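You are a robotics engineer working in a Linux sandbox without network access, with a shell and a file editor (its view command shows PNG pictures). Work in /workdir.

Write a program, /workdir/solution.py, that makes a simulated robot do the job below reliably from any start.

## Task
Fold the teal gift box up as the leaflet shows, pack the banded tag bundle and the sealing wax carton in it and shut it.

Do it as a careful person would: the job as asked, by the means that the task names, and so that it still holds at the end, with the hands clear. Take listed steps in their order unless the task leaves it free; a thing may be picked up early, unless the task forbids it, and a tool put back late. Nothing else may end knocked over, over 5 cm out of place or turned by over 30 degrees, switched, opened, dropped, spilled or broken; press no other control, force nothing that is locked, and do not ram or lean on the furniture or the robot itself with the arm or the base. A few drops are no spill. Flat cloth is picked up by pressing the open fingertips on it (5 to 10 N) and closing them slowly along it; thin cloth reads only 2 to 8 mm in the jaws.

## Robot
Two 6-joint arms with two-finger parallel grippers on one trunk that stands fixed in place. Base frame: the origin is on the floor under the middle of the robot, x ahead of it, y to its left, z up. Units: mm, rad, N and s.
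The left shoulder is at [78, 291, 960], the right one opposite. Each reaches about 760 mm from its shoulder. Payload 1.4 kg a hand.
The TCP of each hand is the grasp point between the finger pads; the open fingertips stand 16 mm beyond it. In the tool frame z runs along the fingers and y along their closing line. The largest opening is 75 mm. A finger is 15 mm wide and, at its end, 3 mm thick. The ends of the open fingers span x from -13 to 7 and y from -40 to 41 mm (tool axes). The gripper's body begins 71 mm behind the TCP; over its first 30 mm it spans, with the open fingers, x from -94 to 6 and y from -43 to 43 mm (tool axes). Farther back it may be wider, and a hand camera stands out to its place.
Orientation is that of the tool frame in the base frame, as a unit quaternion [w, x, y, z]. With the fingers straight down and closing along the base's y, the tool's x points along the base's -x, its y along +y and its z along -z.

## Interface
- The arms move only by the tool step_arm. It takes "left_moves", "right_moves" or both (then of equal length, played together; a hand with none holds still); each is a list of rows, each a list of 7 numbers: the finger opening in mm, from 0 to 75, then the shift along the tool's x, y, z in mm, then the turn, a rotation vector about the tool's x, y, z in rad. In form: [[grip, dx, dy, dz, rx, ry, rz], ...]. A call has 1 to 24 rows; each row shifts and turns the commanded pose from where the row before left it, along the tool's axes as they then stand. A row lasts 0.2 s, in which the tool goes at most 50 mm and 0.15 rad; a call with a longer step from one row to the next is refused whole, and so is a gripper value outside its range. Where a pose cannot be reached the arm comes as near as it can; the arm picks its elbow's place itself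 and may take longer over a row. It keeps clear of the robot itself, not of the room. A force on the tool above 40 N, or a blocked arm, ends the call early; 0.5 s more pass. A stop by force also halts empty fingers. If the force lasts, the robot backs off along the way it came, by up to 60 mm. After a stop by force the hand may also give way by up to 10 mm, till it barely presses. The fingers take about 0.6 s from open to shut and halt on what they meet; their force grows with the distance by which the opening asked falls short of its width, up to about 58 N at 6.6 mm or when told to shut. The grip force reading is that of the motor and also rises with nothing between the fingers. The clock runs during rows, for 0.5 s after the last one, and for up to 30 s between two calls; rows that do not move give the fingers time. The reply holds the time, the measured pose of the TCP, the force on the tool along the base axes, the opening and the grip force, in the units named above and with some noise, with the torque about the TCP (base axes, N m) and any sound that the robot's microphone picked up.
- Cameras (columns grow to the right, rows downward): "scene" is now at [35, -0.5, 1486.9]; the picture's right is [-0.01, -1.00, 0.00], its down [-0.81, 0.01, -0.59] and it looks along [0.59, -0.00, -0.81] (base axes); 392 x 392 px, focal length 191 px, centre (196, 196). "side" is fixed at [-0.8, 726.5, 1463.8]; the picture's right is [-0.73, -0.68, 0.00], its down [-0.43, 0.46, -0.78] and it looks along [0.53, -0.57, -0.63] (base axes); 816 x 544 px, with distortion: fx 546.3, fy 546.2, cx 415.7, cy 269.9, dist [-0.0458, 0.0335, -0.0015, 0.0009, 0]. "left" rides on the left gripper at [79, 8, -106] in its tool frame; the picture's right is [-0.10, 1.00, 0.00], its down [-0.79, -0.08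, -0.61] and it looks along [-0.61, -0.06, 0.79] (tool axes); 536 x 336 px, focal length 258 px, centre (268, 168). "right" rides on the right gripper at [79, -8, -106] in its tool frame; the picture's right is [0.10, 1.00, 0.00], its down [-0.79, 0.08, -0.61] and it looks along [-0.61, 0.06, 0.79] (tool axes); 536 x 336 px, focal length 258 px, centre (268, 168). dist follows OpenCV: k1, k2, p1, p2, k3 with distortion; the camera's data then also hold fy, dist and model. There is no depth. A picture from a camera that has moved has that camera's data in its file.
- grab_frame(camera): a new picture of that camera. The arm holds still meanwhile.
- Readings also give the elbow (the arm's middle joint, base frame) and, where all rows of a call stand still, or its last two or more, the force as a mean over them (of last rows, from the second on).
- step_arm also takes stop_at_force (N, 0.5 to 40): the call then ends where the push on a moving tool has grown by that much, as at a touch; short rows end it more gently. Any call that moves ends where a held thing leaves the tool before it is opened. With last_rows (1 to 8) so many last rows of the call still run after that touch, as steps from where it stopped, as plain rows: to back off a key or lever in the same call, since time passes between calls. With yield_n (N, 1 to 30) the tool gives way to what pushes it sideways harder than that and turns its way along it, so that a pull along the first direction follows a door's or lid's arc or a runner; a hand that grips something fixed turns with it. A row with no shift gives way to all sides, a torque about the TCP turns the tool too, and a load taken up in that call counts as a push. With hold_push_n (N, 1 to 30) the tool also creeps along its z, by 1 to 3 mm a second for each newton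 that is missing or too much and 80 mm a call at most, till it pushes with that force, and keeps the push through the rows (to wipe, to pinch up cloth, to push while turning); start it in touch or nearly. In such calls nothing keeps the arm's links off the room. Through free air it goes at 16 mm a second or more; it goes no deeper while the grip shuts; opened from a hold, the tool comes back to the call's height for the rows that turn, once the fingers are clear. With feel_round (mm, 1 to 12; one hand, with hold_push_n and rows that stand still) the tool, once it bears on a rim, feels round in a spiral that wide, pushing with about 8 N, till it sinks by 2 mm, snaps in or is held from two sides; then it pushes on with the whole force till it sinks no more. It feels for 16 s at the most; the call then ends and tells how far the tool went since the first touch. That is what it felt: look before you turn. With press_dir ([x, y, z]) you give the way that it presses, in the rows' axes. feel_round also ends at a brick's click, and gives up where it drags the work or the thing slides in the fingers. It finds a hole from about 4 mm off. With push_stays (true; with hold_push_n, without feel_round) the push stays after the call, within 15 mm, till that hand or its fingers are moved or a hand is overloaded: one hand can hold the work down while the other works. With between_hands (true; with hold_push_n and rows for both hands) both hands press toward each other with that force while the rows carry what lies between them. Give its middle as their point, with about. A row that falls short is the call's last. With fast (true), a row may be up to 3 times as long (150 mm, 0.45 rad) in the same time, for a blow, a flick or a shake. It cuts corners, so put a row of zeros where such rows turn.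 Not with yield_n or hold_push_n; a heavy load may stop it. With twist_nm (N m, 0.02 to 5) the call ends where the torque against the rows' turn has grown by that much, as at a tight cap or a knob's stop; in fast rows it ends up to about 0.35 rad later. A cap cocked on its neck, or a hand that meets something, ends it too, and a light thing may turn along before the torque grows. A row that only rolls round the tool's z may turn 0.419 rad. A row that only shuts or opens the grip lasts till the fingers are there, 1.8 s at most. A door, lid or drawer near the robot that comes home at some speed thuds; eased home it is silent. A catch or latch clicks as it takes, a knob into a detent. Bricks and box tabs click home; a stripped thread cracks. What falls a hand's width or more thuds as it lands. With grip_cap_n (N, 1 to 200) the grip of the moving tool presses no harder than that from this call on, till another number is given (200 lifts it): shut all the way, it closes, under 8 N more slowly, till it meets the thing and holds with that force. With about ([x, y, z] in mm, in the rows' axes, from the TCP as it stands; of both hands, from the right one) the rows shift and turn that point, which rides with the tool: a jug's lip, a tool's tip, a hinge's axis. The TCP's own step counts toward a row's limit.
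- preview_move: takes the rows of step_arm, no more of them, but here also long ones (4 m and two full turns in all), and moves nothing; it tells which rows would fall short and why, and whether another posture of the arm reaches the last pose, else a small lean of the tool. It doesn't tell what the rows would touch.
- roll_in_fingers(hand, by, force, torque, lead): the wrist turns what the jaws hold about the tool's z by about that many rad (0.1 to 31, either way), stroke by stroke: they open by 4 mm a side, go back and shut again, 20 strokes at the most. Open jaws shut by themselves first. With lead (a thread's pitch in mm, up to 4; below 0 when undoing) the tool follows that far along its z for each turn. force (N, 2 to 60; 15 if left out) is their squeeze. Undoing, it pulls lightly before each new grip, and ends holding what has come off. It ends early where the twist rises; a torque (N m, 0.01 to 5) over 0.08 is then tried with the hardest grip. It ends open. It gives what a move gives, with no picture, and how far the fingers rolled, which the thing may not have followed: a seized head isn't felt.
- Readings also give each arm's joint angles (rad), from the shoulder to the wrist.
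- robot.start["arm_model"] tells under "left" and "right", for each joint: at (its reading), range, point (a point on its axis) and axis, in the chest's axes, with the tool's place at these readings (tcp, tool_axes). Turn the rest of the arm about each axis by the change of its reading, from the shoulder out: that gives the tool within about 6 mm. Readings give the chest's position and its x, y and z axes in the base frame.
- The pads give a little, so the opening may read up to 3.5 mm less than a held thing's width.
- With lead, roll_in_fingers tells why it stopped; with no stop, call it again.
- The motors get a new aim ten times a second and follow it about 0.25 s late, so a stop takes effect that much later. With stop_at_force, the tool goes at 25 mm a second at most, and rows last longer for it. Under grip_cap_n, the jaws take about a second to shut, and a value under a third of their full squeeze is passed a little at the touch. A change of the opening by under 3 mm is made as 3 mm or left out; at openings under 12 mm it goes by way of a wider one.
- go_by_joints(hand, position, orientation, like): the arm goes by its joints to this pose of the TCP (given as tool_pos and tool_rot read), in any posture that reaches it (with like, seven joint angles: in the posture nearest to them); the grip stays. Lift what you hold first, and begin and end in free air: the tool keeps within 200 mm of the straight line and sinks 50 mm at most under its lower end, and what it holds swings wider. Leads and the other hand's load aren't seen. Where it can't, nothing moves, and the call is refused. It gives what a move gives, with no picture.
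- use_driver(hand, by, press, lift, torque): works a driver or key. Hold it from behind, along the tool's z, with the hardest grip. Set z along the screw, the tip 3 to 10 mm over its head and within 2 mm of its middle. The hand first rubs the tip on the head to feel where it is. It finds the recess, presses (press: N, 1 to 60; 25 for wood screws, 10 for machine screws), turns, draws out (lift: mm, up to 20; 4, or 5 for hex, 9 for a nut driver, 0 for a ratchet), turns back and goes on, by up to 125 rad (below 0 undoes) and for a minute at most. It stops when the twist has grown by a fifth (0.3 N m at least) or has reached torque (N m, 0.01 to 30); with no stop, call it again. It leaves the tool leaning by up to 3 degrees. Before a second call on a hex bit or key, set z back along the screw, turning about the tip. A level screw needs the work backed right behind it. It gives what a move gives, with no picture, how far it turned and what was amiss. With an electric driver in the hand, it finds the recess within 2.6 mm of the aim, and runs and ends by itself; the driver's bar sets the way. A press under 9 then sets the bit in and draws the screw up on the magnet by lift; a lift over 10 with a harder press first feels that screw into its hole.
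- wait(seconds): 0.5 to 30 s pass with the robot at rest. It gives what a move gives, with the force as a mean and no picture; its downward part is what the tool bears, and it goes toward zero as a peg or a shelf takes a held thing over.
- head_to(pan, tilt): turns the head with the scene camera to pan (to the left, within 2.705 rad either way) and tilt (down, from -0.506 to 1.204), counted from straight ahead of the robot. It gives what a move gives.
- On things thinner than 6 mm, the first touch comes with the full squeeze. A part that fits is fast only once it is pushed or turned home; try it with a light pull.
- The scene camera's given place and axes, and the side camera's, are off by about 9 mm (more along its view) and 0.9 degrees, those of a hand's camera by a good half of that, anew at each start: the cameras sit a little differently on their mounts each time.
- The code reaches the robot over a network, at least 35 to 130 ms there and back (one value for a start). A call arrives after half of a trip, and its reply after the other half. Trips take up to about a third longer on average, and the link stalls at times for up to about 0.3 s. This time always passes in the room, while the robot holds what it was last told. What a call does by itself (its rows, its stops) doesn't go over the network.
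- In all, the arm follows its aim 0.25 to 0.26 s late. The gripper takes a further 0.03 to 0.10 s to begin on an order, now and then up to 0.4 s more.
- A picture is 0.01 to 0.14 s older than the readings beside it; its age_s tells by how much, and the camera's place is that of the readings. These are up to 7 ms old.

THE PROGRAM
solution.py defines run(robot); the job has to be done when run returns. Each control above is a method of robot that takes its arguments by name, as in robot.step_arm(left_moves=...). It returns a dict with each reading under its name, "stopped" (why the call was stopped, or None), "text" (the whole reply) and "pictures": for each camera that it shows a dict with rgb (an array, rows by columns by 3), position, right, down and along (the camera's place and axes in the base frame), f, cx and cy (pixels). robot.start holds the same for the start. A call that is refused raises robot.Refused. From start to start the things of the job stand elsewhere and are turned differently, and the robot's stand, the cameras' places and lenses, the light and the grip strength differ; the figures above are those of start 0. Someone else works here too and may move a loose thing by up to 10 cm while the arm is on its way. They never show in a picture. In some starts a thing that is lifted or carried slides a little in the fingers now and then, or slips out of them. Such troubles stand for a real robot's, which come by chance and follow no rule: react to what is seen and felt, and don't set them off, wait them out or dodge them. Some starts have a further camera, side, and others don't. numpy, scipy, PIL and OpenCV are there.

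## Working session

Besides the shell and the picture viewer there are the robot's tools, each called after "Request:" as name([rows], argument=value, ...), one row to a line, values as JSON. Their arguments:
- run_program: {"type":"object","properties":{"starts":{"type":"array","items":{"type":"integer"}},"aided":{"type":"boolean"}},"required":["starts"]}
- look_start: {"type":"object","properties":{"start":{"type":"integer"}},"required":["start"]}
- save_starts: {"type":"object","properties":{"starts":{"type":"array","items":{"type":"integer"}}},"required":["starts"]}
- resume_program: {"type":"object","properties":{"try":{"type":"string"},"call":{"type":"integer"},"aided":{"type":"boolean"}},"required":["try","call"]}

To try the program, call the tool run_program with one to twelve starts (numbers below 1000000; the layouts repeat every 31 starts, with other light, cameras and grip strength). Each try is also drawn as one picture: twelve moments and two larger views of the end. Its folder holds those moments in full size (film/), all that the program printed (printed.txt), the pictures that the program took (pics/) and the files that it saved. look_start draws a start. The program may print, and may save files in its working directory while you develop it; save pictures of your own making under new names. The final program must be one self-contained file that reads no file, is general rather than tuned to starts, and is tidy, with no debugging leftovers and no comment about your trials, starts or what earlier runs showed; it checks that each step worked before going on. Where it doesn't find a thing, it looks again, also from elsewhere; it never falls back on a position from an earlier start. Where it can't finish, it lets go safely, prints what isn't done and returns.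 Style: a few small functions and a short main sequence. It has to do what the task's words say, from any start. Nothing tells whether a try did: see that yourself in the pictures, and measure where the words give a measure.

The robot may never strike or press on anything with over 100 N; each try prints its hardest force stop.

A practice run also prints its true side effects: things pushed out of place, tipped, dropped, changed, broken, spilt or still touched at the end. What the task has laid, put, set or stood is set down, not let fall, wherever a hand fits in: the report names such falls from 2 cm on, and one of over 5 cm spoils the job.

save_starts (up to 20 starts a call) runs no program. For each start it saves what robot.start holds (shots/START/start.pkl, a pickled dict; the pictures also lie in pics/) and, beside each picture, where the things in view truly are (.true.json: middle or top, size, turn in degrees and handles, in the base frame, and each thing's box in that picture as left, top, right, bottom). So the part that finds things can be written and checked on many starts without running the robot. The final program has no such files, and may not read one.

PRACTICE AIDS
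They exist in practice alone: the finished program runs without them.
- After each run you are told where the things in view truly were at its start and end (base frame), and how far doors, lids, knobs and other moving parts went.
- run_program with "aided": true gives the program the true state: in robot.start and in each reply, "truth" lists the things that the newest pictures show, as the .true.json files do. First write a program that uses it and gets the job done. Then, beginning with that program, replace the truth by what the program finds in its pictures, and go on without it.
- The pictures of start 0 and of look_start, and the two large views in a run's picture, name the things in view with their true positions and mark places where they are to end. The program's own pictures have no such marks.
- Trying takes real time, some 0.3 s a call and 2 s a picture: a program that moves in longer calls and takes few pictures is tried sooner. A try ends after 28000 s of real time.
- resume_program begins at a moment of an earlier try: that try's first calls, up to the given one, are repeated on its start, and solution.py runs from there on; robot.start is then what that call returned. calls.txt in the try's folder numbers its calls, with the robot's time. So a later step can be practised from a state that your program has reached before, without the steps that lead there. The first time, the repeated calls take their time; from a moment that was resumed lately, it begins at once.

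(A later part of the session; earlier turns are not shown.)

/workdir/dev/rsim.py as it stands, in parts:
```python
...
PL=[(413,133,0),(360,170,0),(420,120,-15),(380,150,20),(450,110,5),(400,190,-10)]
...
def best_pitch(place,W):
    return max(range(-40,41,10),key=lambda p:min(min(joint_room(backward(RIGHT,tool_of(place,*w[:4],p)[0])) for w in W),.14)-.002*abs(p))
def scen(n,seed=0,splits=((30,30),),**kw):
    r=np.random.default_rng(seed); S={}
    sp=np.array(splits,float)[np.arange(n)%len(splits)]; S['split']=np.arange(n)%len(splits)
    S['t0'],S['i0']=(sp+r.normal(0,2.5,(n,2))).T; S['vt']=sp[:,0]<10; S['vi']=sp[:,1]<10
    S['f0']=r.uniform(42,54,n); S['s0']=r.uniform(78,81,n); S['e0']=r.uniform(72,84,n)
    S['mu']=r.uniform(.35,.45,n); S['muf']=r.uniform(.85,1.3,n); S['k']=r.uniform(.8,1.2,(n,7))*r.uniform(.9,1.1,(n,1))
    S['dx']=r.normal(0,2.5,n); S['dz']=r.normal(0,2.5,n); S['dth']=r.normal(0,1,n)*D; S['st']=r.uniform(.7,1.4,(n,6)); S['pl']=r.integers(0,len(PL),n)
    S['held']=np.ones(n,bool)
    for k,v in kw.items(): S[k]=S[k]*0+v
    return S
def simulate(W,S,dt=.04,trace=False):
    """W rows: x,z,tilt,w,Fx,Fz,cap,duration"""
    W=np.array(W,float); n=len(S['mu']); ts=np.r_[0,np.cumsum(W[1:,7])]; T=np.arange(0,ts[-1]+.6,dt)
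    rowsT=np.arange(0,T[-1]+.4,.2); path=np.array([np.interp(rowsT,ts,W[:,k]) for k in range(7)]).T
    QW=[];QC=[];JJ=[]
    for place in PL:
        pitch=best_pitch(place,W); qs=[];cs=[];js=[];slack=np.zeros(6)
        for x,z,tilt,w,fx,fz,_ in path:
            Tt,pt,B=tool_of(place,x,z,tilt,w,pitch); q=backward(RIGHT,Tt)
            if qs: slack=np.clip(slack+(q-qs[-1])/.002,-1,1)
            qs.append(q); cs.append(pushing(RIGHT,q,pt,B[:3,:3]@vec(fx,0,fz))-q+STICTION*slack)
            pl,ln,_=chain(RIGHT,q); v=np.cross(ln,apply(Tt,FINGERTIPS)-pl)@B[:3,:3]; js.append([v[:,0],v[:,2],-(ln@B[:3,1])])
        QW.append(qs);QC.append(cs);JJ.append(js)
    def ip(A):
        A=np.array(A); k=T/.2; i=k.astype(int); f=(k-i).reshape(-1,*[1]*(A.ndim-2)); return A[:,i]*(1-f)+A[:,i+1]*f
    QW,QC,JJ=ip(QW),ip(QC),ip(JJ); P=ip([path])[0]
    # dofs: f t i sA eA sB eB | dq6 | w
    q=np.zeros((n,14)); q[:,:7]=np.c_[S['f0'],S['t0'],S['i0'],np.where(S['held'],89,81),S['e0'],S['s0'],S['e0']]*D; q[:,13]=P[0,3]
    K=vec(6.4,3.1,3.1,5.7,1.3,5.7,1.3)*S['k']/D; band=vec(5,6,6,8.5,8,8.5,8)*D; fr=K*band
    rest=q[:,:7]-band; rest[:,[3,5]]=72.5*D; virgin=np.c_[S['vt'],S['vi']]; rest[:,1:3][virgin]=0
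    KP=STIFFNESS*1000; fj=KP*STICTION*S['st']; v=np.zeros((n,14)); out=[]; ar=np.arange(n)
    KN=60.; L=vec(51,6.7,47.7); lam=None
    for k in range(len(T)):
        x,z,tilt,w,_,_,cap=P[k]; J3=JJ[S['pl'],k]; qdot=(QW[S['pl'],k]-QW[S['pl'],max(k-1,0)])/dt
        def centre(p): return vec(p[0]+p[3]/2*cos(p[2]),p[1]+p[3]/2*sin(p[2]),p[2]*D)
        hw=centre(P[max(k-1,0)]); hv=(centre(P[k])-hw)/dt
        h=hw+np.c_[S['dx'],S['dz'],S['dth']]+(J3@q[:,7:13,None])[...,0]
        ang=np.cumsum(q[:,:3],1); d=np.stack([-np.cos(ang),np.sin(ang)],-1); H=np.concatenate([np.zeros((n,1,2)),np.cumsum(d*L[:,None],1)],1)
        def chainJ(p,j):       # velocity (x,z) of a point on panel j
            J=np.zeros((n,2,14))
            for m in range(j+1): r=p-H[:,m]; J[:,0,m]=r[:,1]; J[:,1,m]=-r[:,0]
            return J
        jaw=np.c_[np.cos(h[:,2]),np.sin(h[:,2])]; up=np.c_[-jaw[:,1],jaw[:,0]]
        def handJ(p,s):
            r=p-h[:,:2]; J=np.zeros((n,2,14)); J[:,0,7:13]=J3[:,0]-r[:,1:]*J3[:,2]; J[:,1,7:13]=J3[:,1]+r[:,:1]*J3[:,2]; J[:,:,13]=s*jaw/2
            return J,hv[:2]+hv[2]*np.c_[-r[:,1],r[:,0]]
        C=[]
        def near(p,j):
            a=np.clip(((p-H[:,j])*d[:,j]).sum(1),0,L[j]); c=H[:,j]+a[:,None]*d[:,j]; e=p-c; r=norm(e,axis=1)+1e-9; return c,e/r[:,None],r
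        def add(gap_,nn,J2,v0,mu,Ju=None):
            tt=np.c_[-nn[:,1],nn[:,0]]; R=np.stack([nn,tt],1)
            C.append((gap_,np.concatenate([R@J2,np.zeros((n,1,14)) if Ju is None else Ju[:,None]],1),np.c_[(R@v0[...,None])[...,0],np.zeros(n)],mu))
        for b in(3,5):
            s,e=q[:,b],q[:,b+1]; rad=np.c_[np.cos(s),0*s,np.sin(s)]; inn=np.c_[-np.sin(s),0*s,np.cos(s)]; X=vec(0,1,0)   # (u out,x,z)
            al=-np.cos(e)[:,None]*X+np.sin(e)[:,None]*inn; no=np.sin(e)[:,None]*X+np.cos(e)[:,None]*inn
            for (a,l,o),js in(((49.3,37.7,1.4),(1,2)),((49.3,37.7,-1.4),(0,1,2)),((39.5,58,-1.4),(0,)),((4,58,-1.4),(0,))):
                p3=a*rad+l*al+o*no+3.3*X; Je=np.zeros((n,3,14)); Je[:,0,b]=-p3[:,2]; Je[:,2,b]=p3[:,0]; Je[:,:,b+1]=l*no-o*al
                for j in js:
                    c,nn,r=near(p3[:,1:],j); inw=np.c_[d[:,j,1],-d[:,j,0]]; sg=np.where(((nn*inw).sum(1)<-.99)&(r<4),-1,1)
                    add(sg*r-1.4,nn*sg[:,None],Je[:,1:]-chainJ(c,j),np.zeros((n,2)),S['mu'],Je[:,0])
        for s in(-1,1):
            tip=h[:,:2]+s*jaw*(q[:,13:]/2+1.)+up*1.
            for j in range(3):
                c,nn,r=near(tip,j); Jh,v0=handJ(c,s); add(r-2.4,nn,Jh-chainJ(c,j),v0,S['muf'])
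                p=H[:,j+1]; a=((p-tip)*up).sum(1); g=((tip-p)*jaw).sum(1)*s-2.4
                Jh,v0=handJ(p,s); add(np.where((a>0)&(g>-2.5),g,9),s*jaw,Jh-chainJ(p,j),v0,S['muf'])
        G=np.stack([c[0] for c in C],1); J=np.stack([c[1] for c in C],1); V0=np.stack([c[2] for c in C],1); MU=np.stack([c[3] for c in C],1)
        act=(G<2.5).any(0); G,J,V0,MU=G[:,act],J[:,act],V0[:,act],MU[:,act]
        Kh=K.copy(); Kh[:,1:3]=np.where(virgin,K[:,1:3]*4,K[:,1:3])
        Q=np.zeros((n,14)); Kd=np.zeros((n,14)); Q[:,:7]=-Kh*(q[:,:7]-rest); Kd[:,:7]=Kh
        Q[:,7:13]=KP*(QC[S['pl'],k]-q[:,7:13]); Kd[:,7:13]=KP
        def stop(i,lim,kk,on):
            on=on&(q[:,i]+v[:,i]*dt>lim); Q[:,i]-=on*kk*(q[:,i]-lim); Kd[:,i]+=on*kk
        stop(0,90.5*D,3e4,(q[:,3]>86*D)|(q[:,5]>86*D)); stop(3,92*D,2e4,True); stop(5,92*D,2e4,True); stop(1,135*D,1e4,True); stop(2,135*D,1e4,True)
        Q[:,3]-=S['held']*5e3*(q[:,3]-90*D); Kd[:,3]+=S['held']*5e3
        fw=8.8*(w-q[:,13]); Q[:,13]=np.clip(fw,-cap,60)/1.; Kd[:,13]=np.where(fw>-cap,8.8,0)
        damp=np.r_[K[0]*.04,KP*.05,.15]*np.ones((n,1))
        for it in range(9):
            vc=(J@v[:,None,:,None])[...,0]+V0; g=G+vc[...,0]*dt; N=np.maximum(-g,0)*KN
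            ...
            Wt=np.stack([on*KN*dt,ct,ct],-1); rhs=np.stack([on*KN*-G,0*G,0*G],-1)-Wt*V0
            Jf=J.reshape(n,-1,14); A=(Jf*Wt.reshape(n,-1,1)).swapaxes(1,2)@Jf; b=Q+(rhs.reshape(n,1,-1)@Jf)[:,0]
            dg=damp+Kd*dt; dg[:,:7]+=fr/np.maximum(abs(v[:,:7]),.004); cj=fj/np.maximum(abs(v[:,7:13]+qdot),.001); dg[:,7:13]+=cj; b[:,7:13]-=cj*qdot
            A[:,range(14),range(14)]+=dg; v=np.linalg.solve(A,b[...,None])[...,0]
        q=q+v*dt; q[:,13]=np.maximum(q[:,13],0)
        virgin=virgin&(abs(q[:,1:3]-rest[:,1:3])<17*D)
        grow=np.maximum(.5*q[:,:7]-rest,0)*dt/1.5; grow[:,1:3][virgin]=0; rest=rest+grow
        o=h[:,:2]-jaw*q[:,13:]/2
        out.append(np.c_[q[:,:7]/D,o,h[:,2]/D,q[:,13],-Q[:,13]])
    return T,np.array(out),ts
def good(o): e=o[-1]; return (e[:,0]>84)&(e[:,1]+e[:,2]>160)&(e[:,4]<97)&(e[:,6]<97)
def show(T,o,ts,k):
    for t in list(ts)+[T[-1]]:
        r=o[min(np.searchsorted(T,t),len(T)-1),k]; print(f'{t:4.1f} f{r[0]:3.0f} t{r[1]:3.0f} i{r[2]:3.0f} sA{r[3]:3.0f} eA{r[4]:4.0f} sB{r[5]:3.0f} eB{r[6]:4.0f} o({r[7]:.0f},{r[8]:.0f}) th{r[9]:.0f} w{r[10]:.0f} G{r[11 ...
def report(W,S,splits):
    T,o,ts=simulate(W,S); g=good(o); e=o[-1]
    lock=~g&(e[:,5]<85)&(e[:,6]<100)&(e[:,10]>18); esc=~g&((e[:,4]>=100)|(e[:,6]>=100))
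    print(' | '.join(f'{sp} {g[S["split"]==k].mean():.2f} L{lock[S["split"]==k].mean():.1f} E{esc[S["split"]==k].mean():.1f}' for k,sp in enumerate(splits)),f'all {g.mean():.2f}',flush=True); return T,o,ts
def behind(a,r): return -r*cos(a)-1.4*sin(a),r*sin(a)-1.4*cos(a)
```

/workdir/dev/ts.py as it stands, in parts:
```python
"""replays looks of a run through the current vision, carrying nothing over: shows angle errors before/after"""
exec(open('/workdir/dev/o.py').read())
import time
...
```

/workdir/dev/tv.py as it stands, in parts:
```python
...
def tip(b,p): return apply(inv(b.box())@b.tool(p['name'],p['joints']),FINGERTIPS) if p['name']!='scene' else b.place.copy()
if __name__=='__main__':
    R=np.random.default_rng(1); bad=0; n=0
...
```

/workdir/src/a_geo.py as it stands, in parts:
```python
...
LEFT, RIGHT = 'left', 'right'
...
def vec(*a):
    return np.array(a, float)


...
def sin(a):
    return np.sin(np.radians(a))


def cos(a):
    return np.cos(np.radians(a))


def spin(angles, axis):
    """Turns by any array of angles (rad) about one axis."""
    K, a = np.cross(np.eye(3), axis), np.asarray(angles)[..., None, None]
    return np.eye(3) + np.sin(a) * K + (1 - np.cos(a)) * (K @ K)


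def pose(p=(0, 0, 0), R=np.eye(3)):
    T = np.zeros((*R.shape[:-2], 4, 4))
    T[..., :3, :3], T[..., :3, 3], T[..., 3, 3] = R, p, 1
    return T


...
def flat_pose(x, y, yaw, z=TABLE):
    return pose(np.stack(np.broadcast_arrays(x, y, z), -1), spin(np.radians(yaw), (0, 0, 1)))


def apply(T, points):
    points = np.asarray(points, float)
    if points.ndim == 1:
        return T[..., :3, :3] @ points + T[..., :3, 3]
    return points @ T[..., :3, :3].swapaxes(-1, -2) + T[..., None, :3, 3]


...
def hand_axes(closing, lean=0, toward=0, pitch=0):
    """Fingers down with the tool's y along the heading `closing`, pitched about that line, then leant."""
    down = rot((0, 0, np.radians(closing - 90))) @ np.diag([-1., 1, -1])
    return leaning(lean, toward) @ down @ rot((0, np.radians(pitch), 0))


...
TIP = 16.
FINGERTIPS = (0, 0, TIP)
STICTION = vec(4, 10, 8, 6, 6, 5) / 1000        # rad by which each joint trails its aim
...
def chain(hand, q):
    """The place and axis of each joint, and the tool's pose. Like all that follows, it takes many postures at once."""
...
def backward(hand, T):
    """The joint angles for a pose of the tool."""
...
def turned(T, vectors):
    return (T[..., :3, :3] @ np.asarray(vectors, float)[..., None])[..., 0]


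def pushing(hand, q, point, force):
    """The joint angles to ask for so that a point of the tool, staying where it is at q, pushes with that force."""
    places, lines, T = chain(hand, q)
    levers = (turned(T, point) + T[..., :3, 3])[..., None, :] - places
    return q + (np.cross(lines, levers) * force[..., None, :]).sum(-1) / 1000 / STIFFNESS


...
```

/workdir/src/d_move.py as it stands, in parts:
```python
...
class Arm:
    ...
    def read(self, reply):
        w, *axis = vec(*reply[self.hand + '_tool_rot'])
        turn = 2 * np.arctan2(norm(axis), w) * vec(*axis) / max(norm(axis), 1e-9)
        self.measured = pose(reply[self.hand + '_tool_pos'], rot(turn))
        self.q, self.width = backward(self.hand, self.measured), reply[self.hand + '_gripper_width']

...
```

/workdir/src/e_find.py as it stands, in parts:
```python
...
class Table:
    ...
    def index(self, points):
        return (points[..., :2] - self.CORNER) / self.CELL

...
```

```bash
cd /workdir; python3 - <<'E'
s=open('dev/rsim.py').read()
s=s.replace("((39.5,58,-1.4),(0,)),((4,58,-1.4),(0,))):","((39.5,58,-1.4),(0,)),((4,58,-1.4),(0,)),((8,58,1.4),(2,)),((39.5,58,1.4),(2,))):")
s=s.replace("        G=np.stack([c[0] for c in C],1)","""        E=H[:,2]+51.6*d[:,2]; slot=(E[:,0]<7.6); Z=np.zeros((n,2)); one=np.ones((n,1))
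        add(np.where(slot|(E[:,1]<.6),E[:,1]+.5,E[:,1]-1.4),one*vec(0,1),chainJ(E,2),Z,S['mu'])
        add(np.where(E[:,1]<1.1,7.6-E[:,0],9),one*vec(-1,0),chainJ(E,2),Z,S['mu'])
        G=np.stack([c[0] for c in C],1)""")
s=s.replace("def good(o): e=o[-1]; return (e[:,0]>84)&(e[:,1]+e[:,2]>160)&(e[:,4]<97)&(e[:,6]<97)","def good(o): e=o[-1]; return (e[:,0]>84)&(e[:,1]+e[:,2]>168)&(e[:,4]<97)&(e[:,6]<97)&(e[:,1]>66)")
s=s.replace("lock=~g&(e[:,5]<85)&(e[:,6]<100)&(e[:,10]>18)","lock=~g&(e[:,5]<87.5)&(e[:,6]<100)")
s+='''
def tips(f,total,r,rho,share=.45):
    t=total*share; A=51*vec(-cos(f),sin(f)); B=A+6.7*vec(-cos(f+t),sin(f+t)); a=f+total
    return vec(*behind(f,r)),B+rho*vec(-cos(a),sin(a))+1.4*vec(-sin(a),-cos(a))
def four(f,total,r,rho,tang,rad,dur,cap=32,f0=44,maxtilt=68):
    o,i=tips(f,total,r,rho); d=i-o; tilt=np.degrees(np.arctan2(d[1],d[0])); m=(o+i)/2; u=m/norm(m); F=(6.4*(f-f0)+30)/norm(m)*tang
    return (*o,min(tilt,maxtilt),min(norm(d),75),F*u[1]-rad*u[0],-F*u[0]-rad*u[1],cap,dur)
'''
open('dev/rsim.py','w').write(s)
E
cat > /tmp/r2.py <<'E'
import sys,time; sys.path.insert(0,'/workdir/dev'); from rsim import *
np.set_printoptions(precision=1,suppress=True)
def path(fl=72,r=26,rho=32,rad=7,tang=1,th0=62,lo=0):
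    def bf(a,F,dur=.5): return (*behind(a,r),th0,75,F*sin(a),F*cos(a),32,dur)
    F=(6.4*(fl-44)+30)/r
    W=[(behind(48,r)[0]-12,behind(48,r)[1]-2,th0,75,0,0,32,0),bf(48,0),bf((48+fl)/2,F*.6),bf(fl,F)]
    W+=[four(fl,85,r,rho,tang,0,.8),four(fl,105,r,rho,tang,rad*.6,.6),four(fl,125,r,rho,tang,rad,.6),four(fl,135,r,rho,tang,rad,.6),
        four((fl+90)/2,140,r,rho,tang,rad,.6),four(90,148,r,rho,tang,rad,.6),four(90,162,r,rho,tang,rad*.7,.6)]
    W+=[(-1.4,r-1-lo,0,5,4,-3,32,.8),(-1.4,r-1-lo,0,0,3,-2,58,.6),(-1.4,r-lo,7,0,2,-2,58,.4),(-1.4,r-lo,-7,0,2,-2,58,.6),(-1.4,r-lo,0,0,2,-2,58,.4)]
    return W
sp=((4,75),(25,60),(33,32),(45,30),(58,28),(70,5))
if __name__=='__main__':
    S=scen(120,0,sp); print(np.array(path()))
    T,o,ts=report(path(),S,sp); show(T,o,ts,0); show(T,o,ts,2); show(T,o,ts,4)
    for fl in(62,80,88): print(fl,end=' '); report(path(fl=fl),S,sp)
E
python3 /tmp/r2.py
```

```text
[[-30.4  16.4  62.   75.    0.    0.   32.    0. ]
 [-18.4  18.4  62.   75.    0.    0.   32.    0.5]
 [-14.2  21.8  62.   75.    4.2   2.4  32.    0.5]
 [ -9.4  24.3  62.   75.    7.7   2.5  32.    0.5]
 [ -9.4  24.3  60.7  50.8   4.5  -0.3  32.    0.8]
 [ -9.4  24.3  49.   43.9   4.5  -4.8  32.    0.6]
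 [ -9.4  24.3  36.7  35.9   4.9  -7.8  32.    0.6]
 [ -9.4  24.3  30.1  31.6   5.5  -7.8  32.    0.6]
 [ -5.5  25.5  17.7  29.3   6.3  -9.1  32.    0.6]
 [ -1.4  26.    2.8  25.7   7.5 -10.9  32.    0.6]
 [ -1.4  26.   -9.1  19.3  10.4  -8.6  32.    0.6]
 [ -1.4  25.    0.    5.    4.   -3.   32.    0.8]
 [ -1.4  25.    0.    0.    3.   -2.   58.    0.6]
 [ -1.4  26.    7.    0.    2.   -2.   58.    0.4]
 [ -1.4  26.   -7.    0.    2.   -2.   58.    0.6]
 [ -1.4  26.    0.    0.    2.   -2.   58.    0.4]]
(4, 75) 0.00 L0.5 E0.0 | (25, 60) 0.10 L0.4 E0.0 | (33, 32) 0.00 L0.2 E0.1 | (45, 30) 0.55 L0.1 E0.0 | (58, 28) 0.80 L0.1 E0.0 | (70, 5) 0.55 L0.1 E0.1 all 0.33
 0.0 f 47 t  2 i 75 sA 87 eA  83 sB 78 eB  80 o(-29,13) th61 w75 G-0
 0.5 f 46 t  1 i 75 sA 88 eA  84 sB 78 eB  80 o(-17,15) th61 w75 G-0
 1.0 f 54 t  1 i 74 sA 88 eA  86 sB 78 eB  80 o(-14,17) th60 w75 G2
 1.5 f 64 t  1 i 74 sA 88 eA  87 sB 77 eB  81 o(-10,19) th60 w74 G10
 2.3 f 45 t  4 i101 sA 89 eA  85 sB 77 eB  80 o(-16,15) th58 w53 G19
 2.9 f 45 t  5 i112 sA 89 eA  85 sB 83 eB  91 o(-17,16) th47 w46 G22
 3.5 f 54 t  3 i116 sA 89 eA  86 sB 86 eB 105 o(-15,18) th36 w44 G32
 4.1 f 61 t  2 i116 sA 89 eA  95 sB 89 eB 116 o(-13,20) th29 w44 G32
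 4.7 f 71 t  2 i116 sA 92 eA 108 sB 95 eB 131 o(-9,21) th20 w44 G32
 5.3 f 84 t  3 i108 sA 90 eA  89 sB 92 eB 103 o(-6,18) th5 w47 G32
 5.9 f 91 t  6 i109 sA 89 eA  90 sB 87 eB  90 o(-4,18) th-7 w47 G32
 6.7 f 86 t  3 i109 sA 89 eA  89 sB 83 eB  89 o(-5,19) th1 w47 G35
 7.3 f 85 t  2 i109 sA 89 eA  89 sB 83 eB  88 o(-4,19) th2 w46 G56
 7.7 f 82 t  1 i110 sA 89 eA  89 sB 83 eB  88 o(-4,20) th7 w46 G58
 8.3 f 83 t  6 i114 sA 89 eA  89 sB 86 eB  89 o(-10,18) th-4 w46 G58
 8.7 f 81 t  5 i113 sA 89 eA  89 sB 86 eB  88 o(-9,18) th-0 w46 G58
 9.3 f 81 t  4 i113 sA 89 eA  89 sB 86 eB  88 o(-9,18) th1 w46 G58
 0.0 f 52 t 32 i 33 sA 89 eA  77 sB 78 eB  78 o(-33,13) th63 w75 G-0
 0.5 f 52 t 31 i 33 sA 89 eA  77 sB 78 eB  77 o(-21,16) th63 w75 G0
 1.0 f 57 t 31 i 33 sA 89 eA  76 sB 77 eB  79 o(-15,20) th64 w75 G2
 1.5 f 69 t 31 i 32 sA 89 eA  76 sB 75 eB  83 o(-10,23) th64 w74 G10
 2.3 f 39 t 49 i 61 sA 86 eA  80 sB 76 eB  74 o(-21,16) th60 w54 G22
 2.9 f 42 t 41 i 80 sA 88 eA  83 sB 84 eB  93 o(-21,17) th49 w47 G32
 3.5 f 52 t 37 i 83 sA 89 eA  93 sB 86 eB 108 o(-18,20) th39 w47 G32
 4.1 f 59 t 37 i 83 sA 90 eA 102 sB 89 eB 119 o(-15,22) th32 w47 G32
 4.7 f 68 t 26 i 94 sA 93 eA 113 sB 95 eB 131 o(-11,23) th21 w47 G32
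 5.3 f 82 t 18 i 95 sA 89 eA  89 sB 95 eB 133 o(-5,22) th8 w48 G32
 5.9 f 91 t 17 i 95 sA 89 eA  90 sB 86 eB  97 o(-1,19) th-2 w48 G32
 6.7 f 83 t 16 i 97 sA 89 eA  89 sB 83 eB  88 o(-5,21) th4 w48 G35
 7.3 f 82 t  7 i105 sA 89 eA  89 sB 83 eB  88 o(-4,22) th6 w46 G56
 7.7 f 79 t  6 i106 sA 89 eA  89 sB 84 eB  87 o(-6,23) th10 w46 G58
 8.3 f 80 t 12 i109 sA 89 eA  89 sB 87 eB  88 o(-10,19) th-0 w46 G58
 8.7 f 78 t 11 i108 sA 89 eA  89 sB 87 eB  88 o(-9,20) th3 w46 G58
 9.3 f 78 t 10 i108 sA 89 eA  88 sB 87 eB  88 o(-9,20) th5 w46 G58
 0.0 f 52 t 56 i 25 sA 89 eA  79 sB 78 eB  79 o(-32,20) th62 w75 G-0
 0.5 f 52 t 56 i 25 sA 89 eA  79 sB 78 eB  79 o(-20,22) th62 w75 G-0
 1.0 f 63 t 56 i 25 sA 89 eA  79 sB 77 eB  81 o(-15,25) th62 w75 G2
 1.5 f 74 t 55 i 24 sA 89 eA  79 sB 77 eB  85 o(-9,28) th62 w74 G10
 2.3 f 72 t 54 i 24 sA 89 eA  79 sB 76 eB  84 o(-9,28) th61 w52 G11
 2.9 f 71 t 57 i 39 sA 89 eA  78 sB 80 eB  88 o(-10,28) th50 w45 G14
 3.5 f 69 t 65 i 52 sA 89 eA  78 sB 90 eB  88 o(-11,27) th38 w38 G17
 4.1 f 72 t 61 i 65 sA 90 eA  78 sB 93 eB  89 o(-10,27) th31 w34 G22
 4.7 f 79 t 62 i 72 sA 89 eA  82 sB 94 eB  89 o(-7,28) th18 w31 G17
 5.3 f 87 t 73 i 72 sA 89 eA  89 sB 88 eB  89 o(-3,27) th4 w26 G11
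 5.9 f 91 t 77 i 84 sA 89 eA  91 sB 88 eB  93 o(-2,27) th-6 w20 G21
 6.7 f 89 t 74 i107 sA 89 eA  89 sB 89 eB  89 o(-2,27) th0 w9 G30
 7.3 f 89 t 73 i108 sA 89 eA  89 sB 88 eB  89 o(-1,27) th1 w8 G56
 7.7 f 89 t 70 i108 sA 89 eA  89 sB 88 eB  89 o(-1,27) th5 w9 G58
 8.3 f 90 t 76 i105 sA 89 eA  90 sB 89 eB  90 o(-1,27) th-3 w8 G58
 8.7 f 89 t 75 i107 sA 89 eA  89 sB 89 eB  89 o(-1,27) th0 w8 G58
 9.3 f 89 t 74 i107 sA 89 eA  89 sB 89 eB  89 o(-1,27) th1 w8 G58
62 (4, 75) 0.00 L0.8 E0.0 | (25, 60) 0.05 L0.1 E0.0 | (33, 32) 0.00 L0.5 E0.2 | (45, 30) 0.20 L0.2 E0.2 | (58, 28) 0.70 L0.1 E0.1 | (70, 5) 0.10 L0.1 E0.2 all 0.17
80 (4, 75) 0.00 L0.5 E0.0 | (25, 60) 0.05 L0.5 E0.1 | (33, 32) 0.15 L0.3 E0.0 | (45, 30) 0.75 L0.1 E0.0 | (58, 28) 0.95 L0.1 E0.0 | (70, 5) 0.90 L0.1 E0.0 all 0.47
88 (4, 75) 0.00 L0.3 E0.0 | (25, 60) 0.00 L0.3 E0.1 | (33, 32) 0.10 L0.3 E0.0 | (45, 30) 0.70 L0.0 E0.0 | (58, 28) 1.00 L0.0 E0.0 | (70, 5) 0.95 L0.1 E0.0 all 0.46
```

```bash
cd /workdir; python3 - <<'E'
s=open('dev/rsim.py').read()
a=s.index("    W=np.array(W,float); n=len"); b=s.index("    # dofs:")
s=s[:a]+'''    W=np.array(W,float); n=len(S['mu']); W=W if W.ndim==3 else np.repeat(W[None],n,0)
    ts=np.r_[0,np.cumsum(W[0,1:,7])]; T=np.arange(0,ts[-1]+.3,dt); rowsT=np.arange(0,T[-1]+.4,.2)
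    M=np.array([np.interp(rowsT,ts,e) for e in np.eye(len(ts))]).T; path=M@W[...,:7]
    pit=np.array([best_pitch(p,W[0]) for p in PL])[S['pl']]; B=(flat_pose(*np.array(PL,float)[S['pl']].T)@flat_pose(0,-86.6,90,0))[:,None]
    R=spin(path[...,2]*D,(0,-1,0))@hand_axes(0)@spin(pit*D,(0,1,0))[:,None]; pt=np.stack([0*path[...,3],-path[...,3]/2,0*path[...,3]+TIP],-1)
    Tt=B@pose(np.stack([path[...,0],0*path[...,0],path[...,1]+1.4],-1)-(R@pt[...,None])[...,0],R); qs=backward(RIGHT,Tt); slack=np.zeros_like(qs)
    for k in range(1,len(rowsT)): slack[:,k]=np.clip(slack[:,k-1]+(qs[:,k]-qs[:,k-1])/.002,-1,1)
    F=turned(B,np.stack([path[...,4],0*path[...,4],path[...,5]],-1)); cs=pushing(RIGHT,qs,pt,F)-qs+STICTION*slack+S['bias'][:,None]
    pl,ln,_=chain(RIGHT,qs); vv=np.cross(ln,apply(Tt,FINGERTIPS)[...,None,:]-pl)@B[...,:3,:3]; js=np.stack([vv[...,0],vv[...,2],-(ln@B[...,:3,1:2])[...,0]],-2)
    def ip(A):
        k=T/.2; i=k.astype(int); f=(k-i).reshape(-1,*[1]*(A.ndim-2)); return A[:,i]*(1-f)+A[:,i+1]*f
    QW,QC,JJ,P=ip(qs),ip(cs),ip(js),ip(path)
'''+s[b:]
s=s.replace("q[:,13]=P[0,3]","q[:,13]=P[:,0,3]").replace("x,z,tilt,w,_,_,cap=P[k]; J3=JJ[S['pl'],k]; qdot=(QW[S['pl'],k]-QW[S['pl'],max(k-1,0)])/dt","x,z,tilt,w,_,_,cap=P[:,k].T; J3=JJ[:,k]; qdot=(QW[:,k]-QW[:,max(k-1,0)])/dt")
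s=s.replace("def centre(p): return vec(p[0]+p[3]/2*cos(p[2]),p[1]+p[3]/2*sin(p[2]),p[2]*D)","def centre(p): p=p.T; return np.c_[p[0]+p[3]/2*cos(p[2]),p[1]+p[3]/2*sin(p[2]),p[2]*D]")
s=s.replace("hw=centre(P[max(k-1,0)]); hv=(centre(P[k])-hw)/dt","hw=centre(P[:,max(k-1,0)]); hv=(centre(P[:,k])-hw)/dt").replace("return J,hv[:2]+hv[2]*np.c_","return J,hv[:,:2]+hv[:,2:]*np.c_").replace("QC[S['pl'],k]","QC[:,k]")
s=s.replace("    S['held']=np.ones(n,bool)","    S['held']=np.ones(n,bool); S['bias']=r.normal(0,.4,(n,6))*STICTION")
s=s.replace("        act=(G<2.5).any(0); G,J,V0,MU=G[:,act],J[:,act],V0[:,act],MU[:,act]","        act=np.argsort(G,1)[:,:12]; G,J,V0,MU=(A_[ar[:,None],act] for A_ in(G,J,V0,MU))")
s=s.replace("out.append(np.c_[q[:,:7]/D,o,h[:,2]/D,q[:,13],-Q[:,13]])","out.append(np.c_[q[:,:7]/D,o,h[:,2]/D,q[:,13],-Q[:,13]])")
open('dev/rsim.py','w').write(s)
E
cat > /tmp/r3.py <<'E'
import sys,time; sys.path.insert(0,'/workdir/dev'); from rsim import *
np.set_printoptions(precision=1,suppress=True)
def inner(f,total,rho,tilt,w,Fx,Fz,dur,cap=32):
    i=tips(f,total,0,rho)[1]; return (i[0]-w*cos(tilt),i[1]-w*sin(tilt),tilt,w,Fx,Fz,cap,dur)
def path(fl=80,r=36,th0=66,rho=30,fm=76,P=8):
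    def bf(a,F,w=75,dur=.5): return (*behind(a,r),th0,w,F*sin(a),F*cos(a),32,dur)
    F=(6.4*(fl-44)+30)/r
    W=[(behind(48,r)[0]-12,behind(48,r)[1]-2,th0,75,0,0,32,0),bf(48,0),bf((48+fl)/2,F*.6),bf(fl,F),bf(fl,F,50,.6)]
    W+=[inner(fl,95,rho,55,40,F*.8,-2,.6),inner(fm,115,rho,48,40,2,-P*.7,.6),inner(fm,132,rho,38,36,2,-P,.6),inner(fm,135,rho,36,36,2,-P,.4),
        inner(85,140,rho,28,32,4,-P,.6),inner(90,150,rho,16,25,6,-P,.6),inner(90,163,rho,6,18,5,-P*.7,.6)]
    W+=[(-1.4,21,0,5,4,-3,32,.8),(-1.4,21,0,0,3,-2,58,.6),(-1.4,21,7,0,2,-2,58,.4),(-1.4,21,-7,0,2,-2,58,.6),(-1.4,21,0,0,2,-2,58,.4)]
    return W
sp=((4,75),(25,60),(33,32),(45,30),(58,28),(70,5))
if __name__=='__main__':
    S=scen(120,0,sp); print(np.array(path())); t=time.time()
    T,o,ts=report(path(),S,sp); print(time.time()-t); show(T,o,ts,0); show(T,o,ts,1); show(T,o,ts,2)
    for kw in(dict(fl=88),dict(fl=88,fm=85),dict(fm=68),dict(P=11),dict(rho=36)): print(kw,end=' '); report(path(**kw),S,sp)
    for e0 in(70,88): print('e0',e0,end=' '); report(path(),scen(120,0,sp,e0=e0),sp)
E
python3 /tmp/r3.py
```

```text
[[-37.1  23.8  66.   75.    0.    0.   32.    0. ]
 [-25.1  25.8  66.   75.    0.    0.   32.    0.5]
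 [-17.   31.7  66.   75.    3.9   1.9  32.    0.5]
 [ -7.6  35.2  66.   75.    7.1   1.3  32.    0.5]
 [ -7.6  35.2  66.   50.    7.1   1.3  32.    0.6]
 [  1.6  27.1  55.   40.    5.8  -2.   32.    0.6]
 [ -5.3  20.7  48.   40.    2.   -5.6  32.    0.6]
 [ -8.8  19.2  38.   36.    2.   -8.   32.    0.6]
 [-10.1  18.7  36.   36.    2.   -8.   32.    0.4]
 [ -4.8  19.1  28.   32.    4.   -8.   32.    0.6]
 [ -1.6  21.4  16.   25.    6.   -8.   32.    0.6]
 [ -1.4  22.8   6.   18.    5.   -5.6  32.    0.6]
 [ -1.4  21.    0.    5.    4.   -3.   32.    0.8]
 [ -1.4  21.    0.    0.    3.   -2.   58.    0.6]
 [ -1.4  21.    7.    0.    2.   -2.   58.    0.4]
 [ -1.4  21.   -7.    0.    2.   -2.   58.    0.6]
 [ -1.4  21.    0.    0.    2.   -2.   58.    0.4]]
(4, 75) 0.00 L0.6 E0.0 | (25, 60) 0.30 L0.3 E0.1 | (33, 32) 0.65 L0.2 E0.0 | (45, 30) 0.80 L0.1 E0.0 | (58, 28) 0.55 L0.5 E0.0 | (70, 5) 0.75 L0.1 E0.1 all 0.51
3.5606775283813477
 0.0 f 47 t  2 i 75 sA 87 eA  83 sB 78 eB  80 o(-36,20) th65 w75 G-0
 0.5 f 46 t  1 i 75 sA 88 eA  84 sB 78 eB  80 o(-24,24) th65 w75 G0
 1.0 f 60 t  1 i 74 sA 88 eA  86 sB 78 eB  80 o(-18,28) th64 w75 G2
 1.5 f 75 t  1 i 74 sA 88 eA  88 sB 76 eB  85 o(-10,32) th64 w73 G13
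 2.1 f 77 t  1 i 74 sA 88 eA  88 sB 76 eB  85 o(-8,33) th64 w51 G17
 2.7 f 80 t  2 i 82 sA 88 eA  89 sB 76 eB  86 o(-6,33) th54 w41 G9
 3.3 f 82 t  5 i 86 sA 89 eA  89 sB 76 eB  89 o(-5,32) th48 w40 G4
 3.9 f 88 t  3 i 91 sA 89 eA  89 sB 76 eB  97 o(-2,31) th40 w40 G31
 4.3 f 84 t  7 i100 sA 89 eA  89 sB 82 eB  91 o(-4,31) th37 w36 G10
 4.9 f 86 t 10 i111 sA 89 eA  89 sB 85 eB  89 o(-3,30) th28 w32 G9
 5.5 f 89 t 10 i124 sA 89 eA  89 sB 86 eB  89 o(-2,30) th15 w26 G17
 6.1 f 90 t 12 i135 sA 89 eA  90 sB 87 eB  89 o(-1,30) th5 w20 G27
 6.9 f 91 t 42 i134 sA 89 eA  90 sB 88 eB  90 o(-1,30) th-1 w9 G33
 7.5 f 91 t 44 i135 sA 89 eA  90 sB 88 eB  90 o(-1,30) th-0 w7 G56
 7.9 f 90 t 44 i134 sA 89 eA  89 sB 88 eB  89 o(-0,30) th2 w7 G58
 8.5 f 91 t 49 i131 sA 89 eA  89 sB 88 eB  90 o(-1,30) th-3 w7 G58
 8.9 f 90 t 47 i133 sA 89 eA  88 sB 88 eB  89 o(-1,30) th-1 w7 G56
 9.2 f 90 t 46 i133 sA 89 eA  90 sB 88 eB  89 o(-1,30) th-1 w7 G57
 0.0 f 50 t 27 i 60 sA 89 eA  79 sB 80 eB  79 o(-40,23) th67 w75 G-0
 0.5 f 50 t 26 i 60 sA 89 eA  79 sB 80 eB  79 o(-26,29) th68 w75 G-0
 1.0 f 62 t 26 i 60 sA 89 eA  78 sB 78 eB  81 o(-19,32) th68 w75 G1
 1.5 f 76 t 26 i 60 sA 89 eA  79 sB 76 eB  85 o(-10,36) th68 w73 G12
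 2.1 f 79 t 26 i 60 sA 89 eA  82 sB 76 eB  86 o(-8,37) th67 w51 G16
 2.7 f 90 t 19 i 58 sA 89 eA  89 sB 76 eB  95 o(-1,37) th59 w41 G4
 3.3 f 84 t 25 i 61 sA 89 eA  89 sB 77 eB  88 o(-3,35) th52 w40 G-1
 3.9 f 83 t 42 i 71 sA 89 eA  89 sB 84 eB  88 o(-5,26) th42 w37 G3
 4.3 f 84 t 45 i 73 sA 89 eA  89 sB 85 eB  88 o(-5,26) th39 w36 G3
 4.9 f 86 t 58 i 76 sA 89 eA  89 sB 87 eB  89 o(-2,21) th31 w32 G6
 5.5 f 88 t 67 i 82 sA 89 eA  89 sB 87 eB  89 o(-2,20) th19 w25 G10
 6.1 f 88 t 72 i 90 sA 89 eA  89 sB 88 eB  89 o(-2,20) th9 w18 G13
 6.9 f 89 t 75 i105 sA 89 eA  89 sB 88 eB  89 o(-1,20) th2 w9 G34
 7.5 f 89 t 74 i106 sA 89 eA  89 sB 88 eB  89 o(-1,20) th3 w8 G56
 7.9 f 88 t 70 i106 sA 89 eA  89 sB 88 eB  89 o(-1,20) th7 w10 G58
 8.5 f 90 t 78 i104 sA 89 eA  89 sB 89 eB  90 o(-1,19) th-2 w8 G58
 8.9 f 89 t 76 i105 sA 89 eA  89 sB 89 eB  89 o(-1,20) th1 w8 G58
 9.2 f 89 t 75 i105 sA 89 eA  89 sB 89 eB  89 o(-1,20) th2 w8 G58
 0.0 f 53 t 33 i 33 sA 89 eA  77 sB 78 eB  78 o(-40,20) th67 w75 G-0
 0.5 f 57 t 34 i 33 sA 89 eA  77 sB 77 eB  79 o(-30,21) th66 w75 G-0
 1.0 f 61 t 31 i 33 sA 89 eA  76 sB 76 eB  80 o(-19,30) th67 w75 G1
 1.5 f 75 t 31 i 33 sA 89 eA  78 sB 75 eB  84 o(-10,34) th67 w73 G12
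 2.1 f 77 t 31 i 33 sA 89 eA  80 sB 75 eB  85 o(-9,34) th67 w51 G17
 2.7 f 89 t 27 i 33 sA 89 eA  89 sB 75 eB  95 o(-2,35) th58 w41 G8
 3.3 f 89 t 35 i 40 sA 89 eA  89 sB 76 eB  98 o(-1,33) th51 w40 G3
 3.9 f 88 t 40 i 53 sA 89 eA  89 sB 80 eB 100 o(-2,31) th43 w37 G9
 4.3 f 88 t 45 i 54 sA 89 eA  89 sB 82 eB 100 o(-2,31) th40 w36 G6
 4.9 f 87 t 61 i 55 sA 89 eA  89 sB 86 eB  89 o(-2,31) th31 w32 G8
 5.5 f 89 t 71 i 66 sA 89 eA  89 sB 87 eB  92 o(-1,29) th19 w26 G12
 6.1 f 88 t 79 i 76 sA 89 eA  89 sB 88 eB  89 o(-2,29) th8 w19 G16
 6.9 f 89 t 78 i100 sA 89 eA  89 sB 88 eB  89 o(-1,29) th3 w9 G35
 7.5 f 89 t 77 i102 sA 89 eA  89 sB 88 eB  89 o(-1,29) th3 w9 G56
 7.9 f 89 t 73 i103 sA 89 eA  89 sB 88 eB  89 o(-1,29) th7 w10 G58
 8.5 f 90 t 81 i101 sA 89 eA  89 sB 89 eB  89 o(-1,28) th-2 w8 G58
 8.9 f 89 t 79 i102 sA 89 eA  89 sB 89 eB  89 o(-1,28) th1 w8 G58
 9.2 f 89 t 78 i102 sA 89 eA  89 sB 89 eB  89 o(-1,28) th2 w8 G58
{'fl': 88} (4, 75) 0.00 L0.8 E0.0 | (25, 60) 0.35 L0.4 E0.0 | (33, 32) 0.75 L0.2 E0.0 | (45, 30) 0.65 L0.2 E0.0 | (58, 28) 0.45 L0.5 E0.0 | (70, 5) 0.75 L0.1 E0.1 all 0.49
{'fl': 88, 'fm': 85} (4, 75) 0.00 L0.9 E0.0 | (25, 60) 0.35 L0.4 E0.0 | (33, 32) 0.55 L0.2 E0.0 | (45, 30) 0.65 L0.2 E0.0 | (58, 28) 0.55 L0.5 E0.0 | (70, 5) 0.55 L0.2 E0.1 all 0.44
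{'fm': 68} (4, 75) 0.00 L0.6 E0.0 | (25, 60) 0.30 L0.3 E0.1 | (33, 32) 0.60 L0.2 E0.0 | (45, 30) 0.90 L0.0 E0.0 | (58, 28) 0.70 L0.3 E0.0 | (70, 5) 0.75 L0.1 E0.1 all 0.54
{'P': 11} (4, 75) 0.00 L0.5 E0.0 | (25, 60) 0.55 L0.2 E0.1 | (33, 32) 0.40 L0.6 E0.0 | (45, 30) 0.35 L0.7 E0.0 | (58, 28) 0.20 L0.8 E0.0 | (70, 5) 0.65 L0.2 E0.1 all 0.36
{'rho': 36} (4, 75) 0.00 L0.9 E0.0 | (25, 60) 0.35 L0.5 E0.0 | (33, 32) 0.50 L0.3 E0.0 | (45, 30) 0.50 L0.3 E0.0 | (58, 28) 0.55 L0.5 E0.0 | (70, 5) 0.50 L0.1 E0.1 all 0.40
e0 70 (4, 75) 0.00 L0.7 E0.1 | (25, 60) 0.35 L0.3 E0.0 | (33, 32) 0.50 L0.3 E0.0 | (45, 30) 0.75 L0.1 E0.0 | (58, 28) 0.80 L0.2 E0.0 | (70, 5) 0.55 L0.1 E0.2 all 0.49
e0 88 (4, 75) 0.00 L0.8 E0.0 | (25, 60) 0.50 L0.2 E0.0 | (33, 32) 0.90 L0.1 E0.0 | (45, 30) 0.80 L0.2 E0.0 | (58, 28) 0.45 L0.6 E0.0 | (70, 5) 0.70 L0.2 E0.1 all 0.56
```

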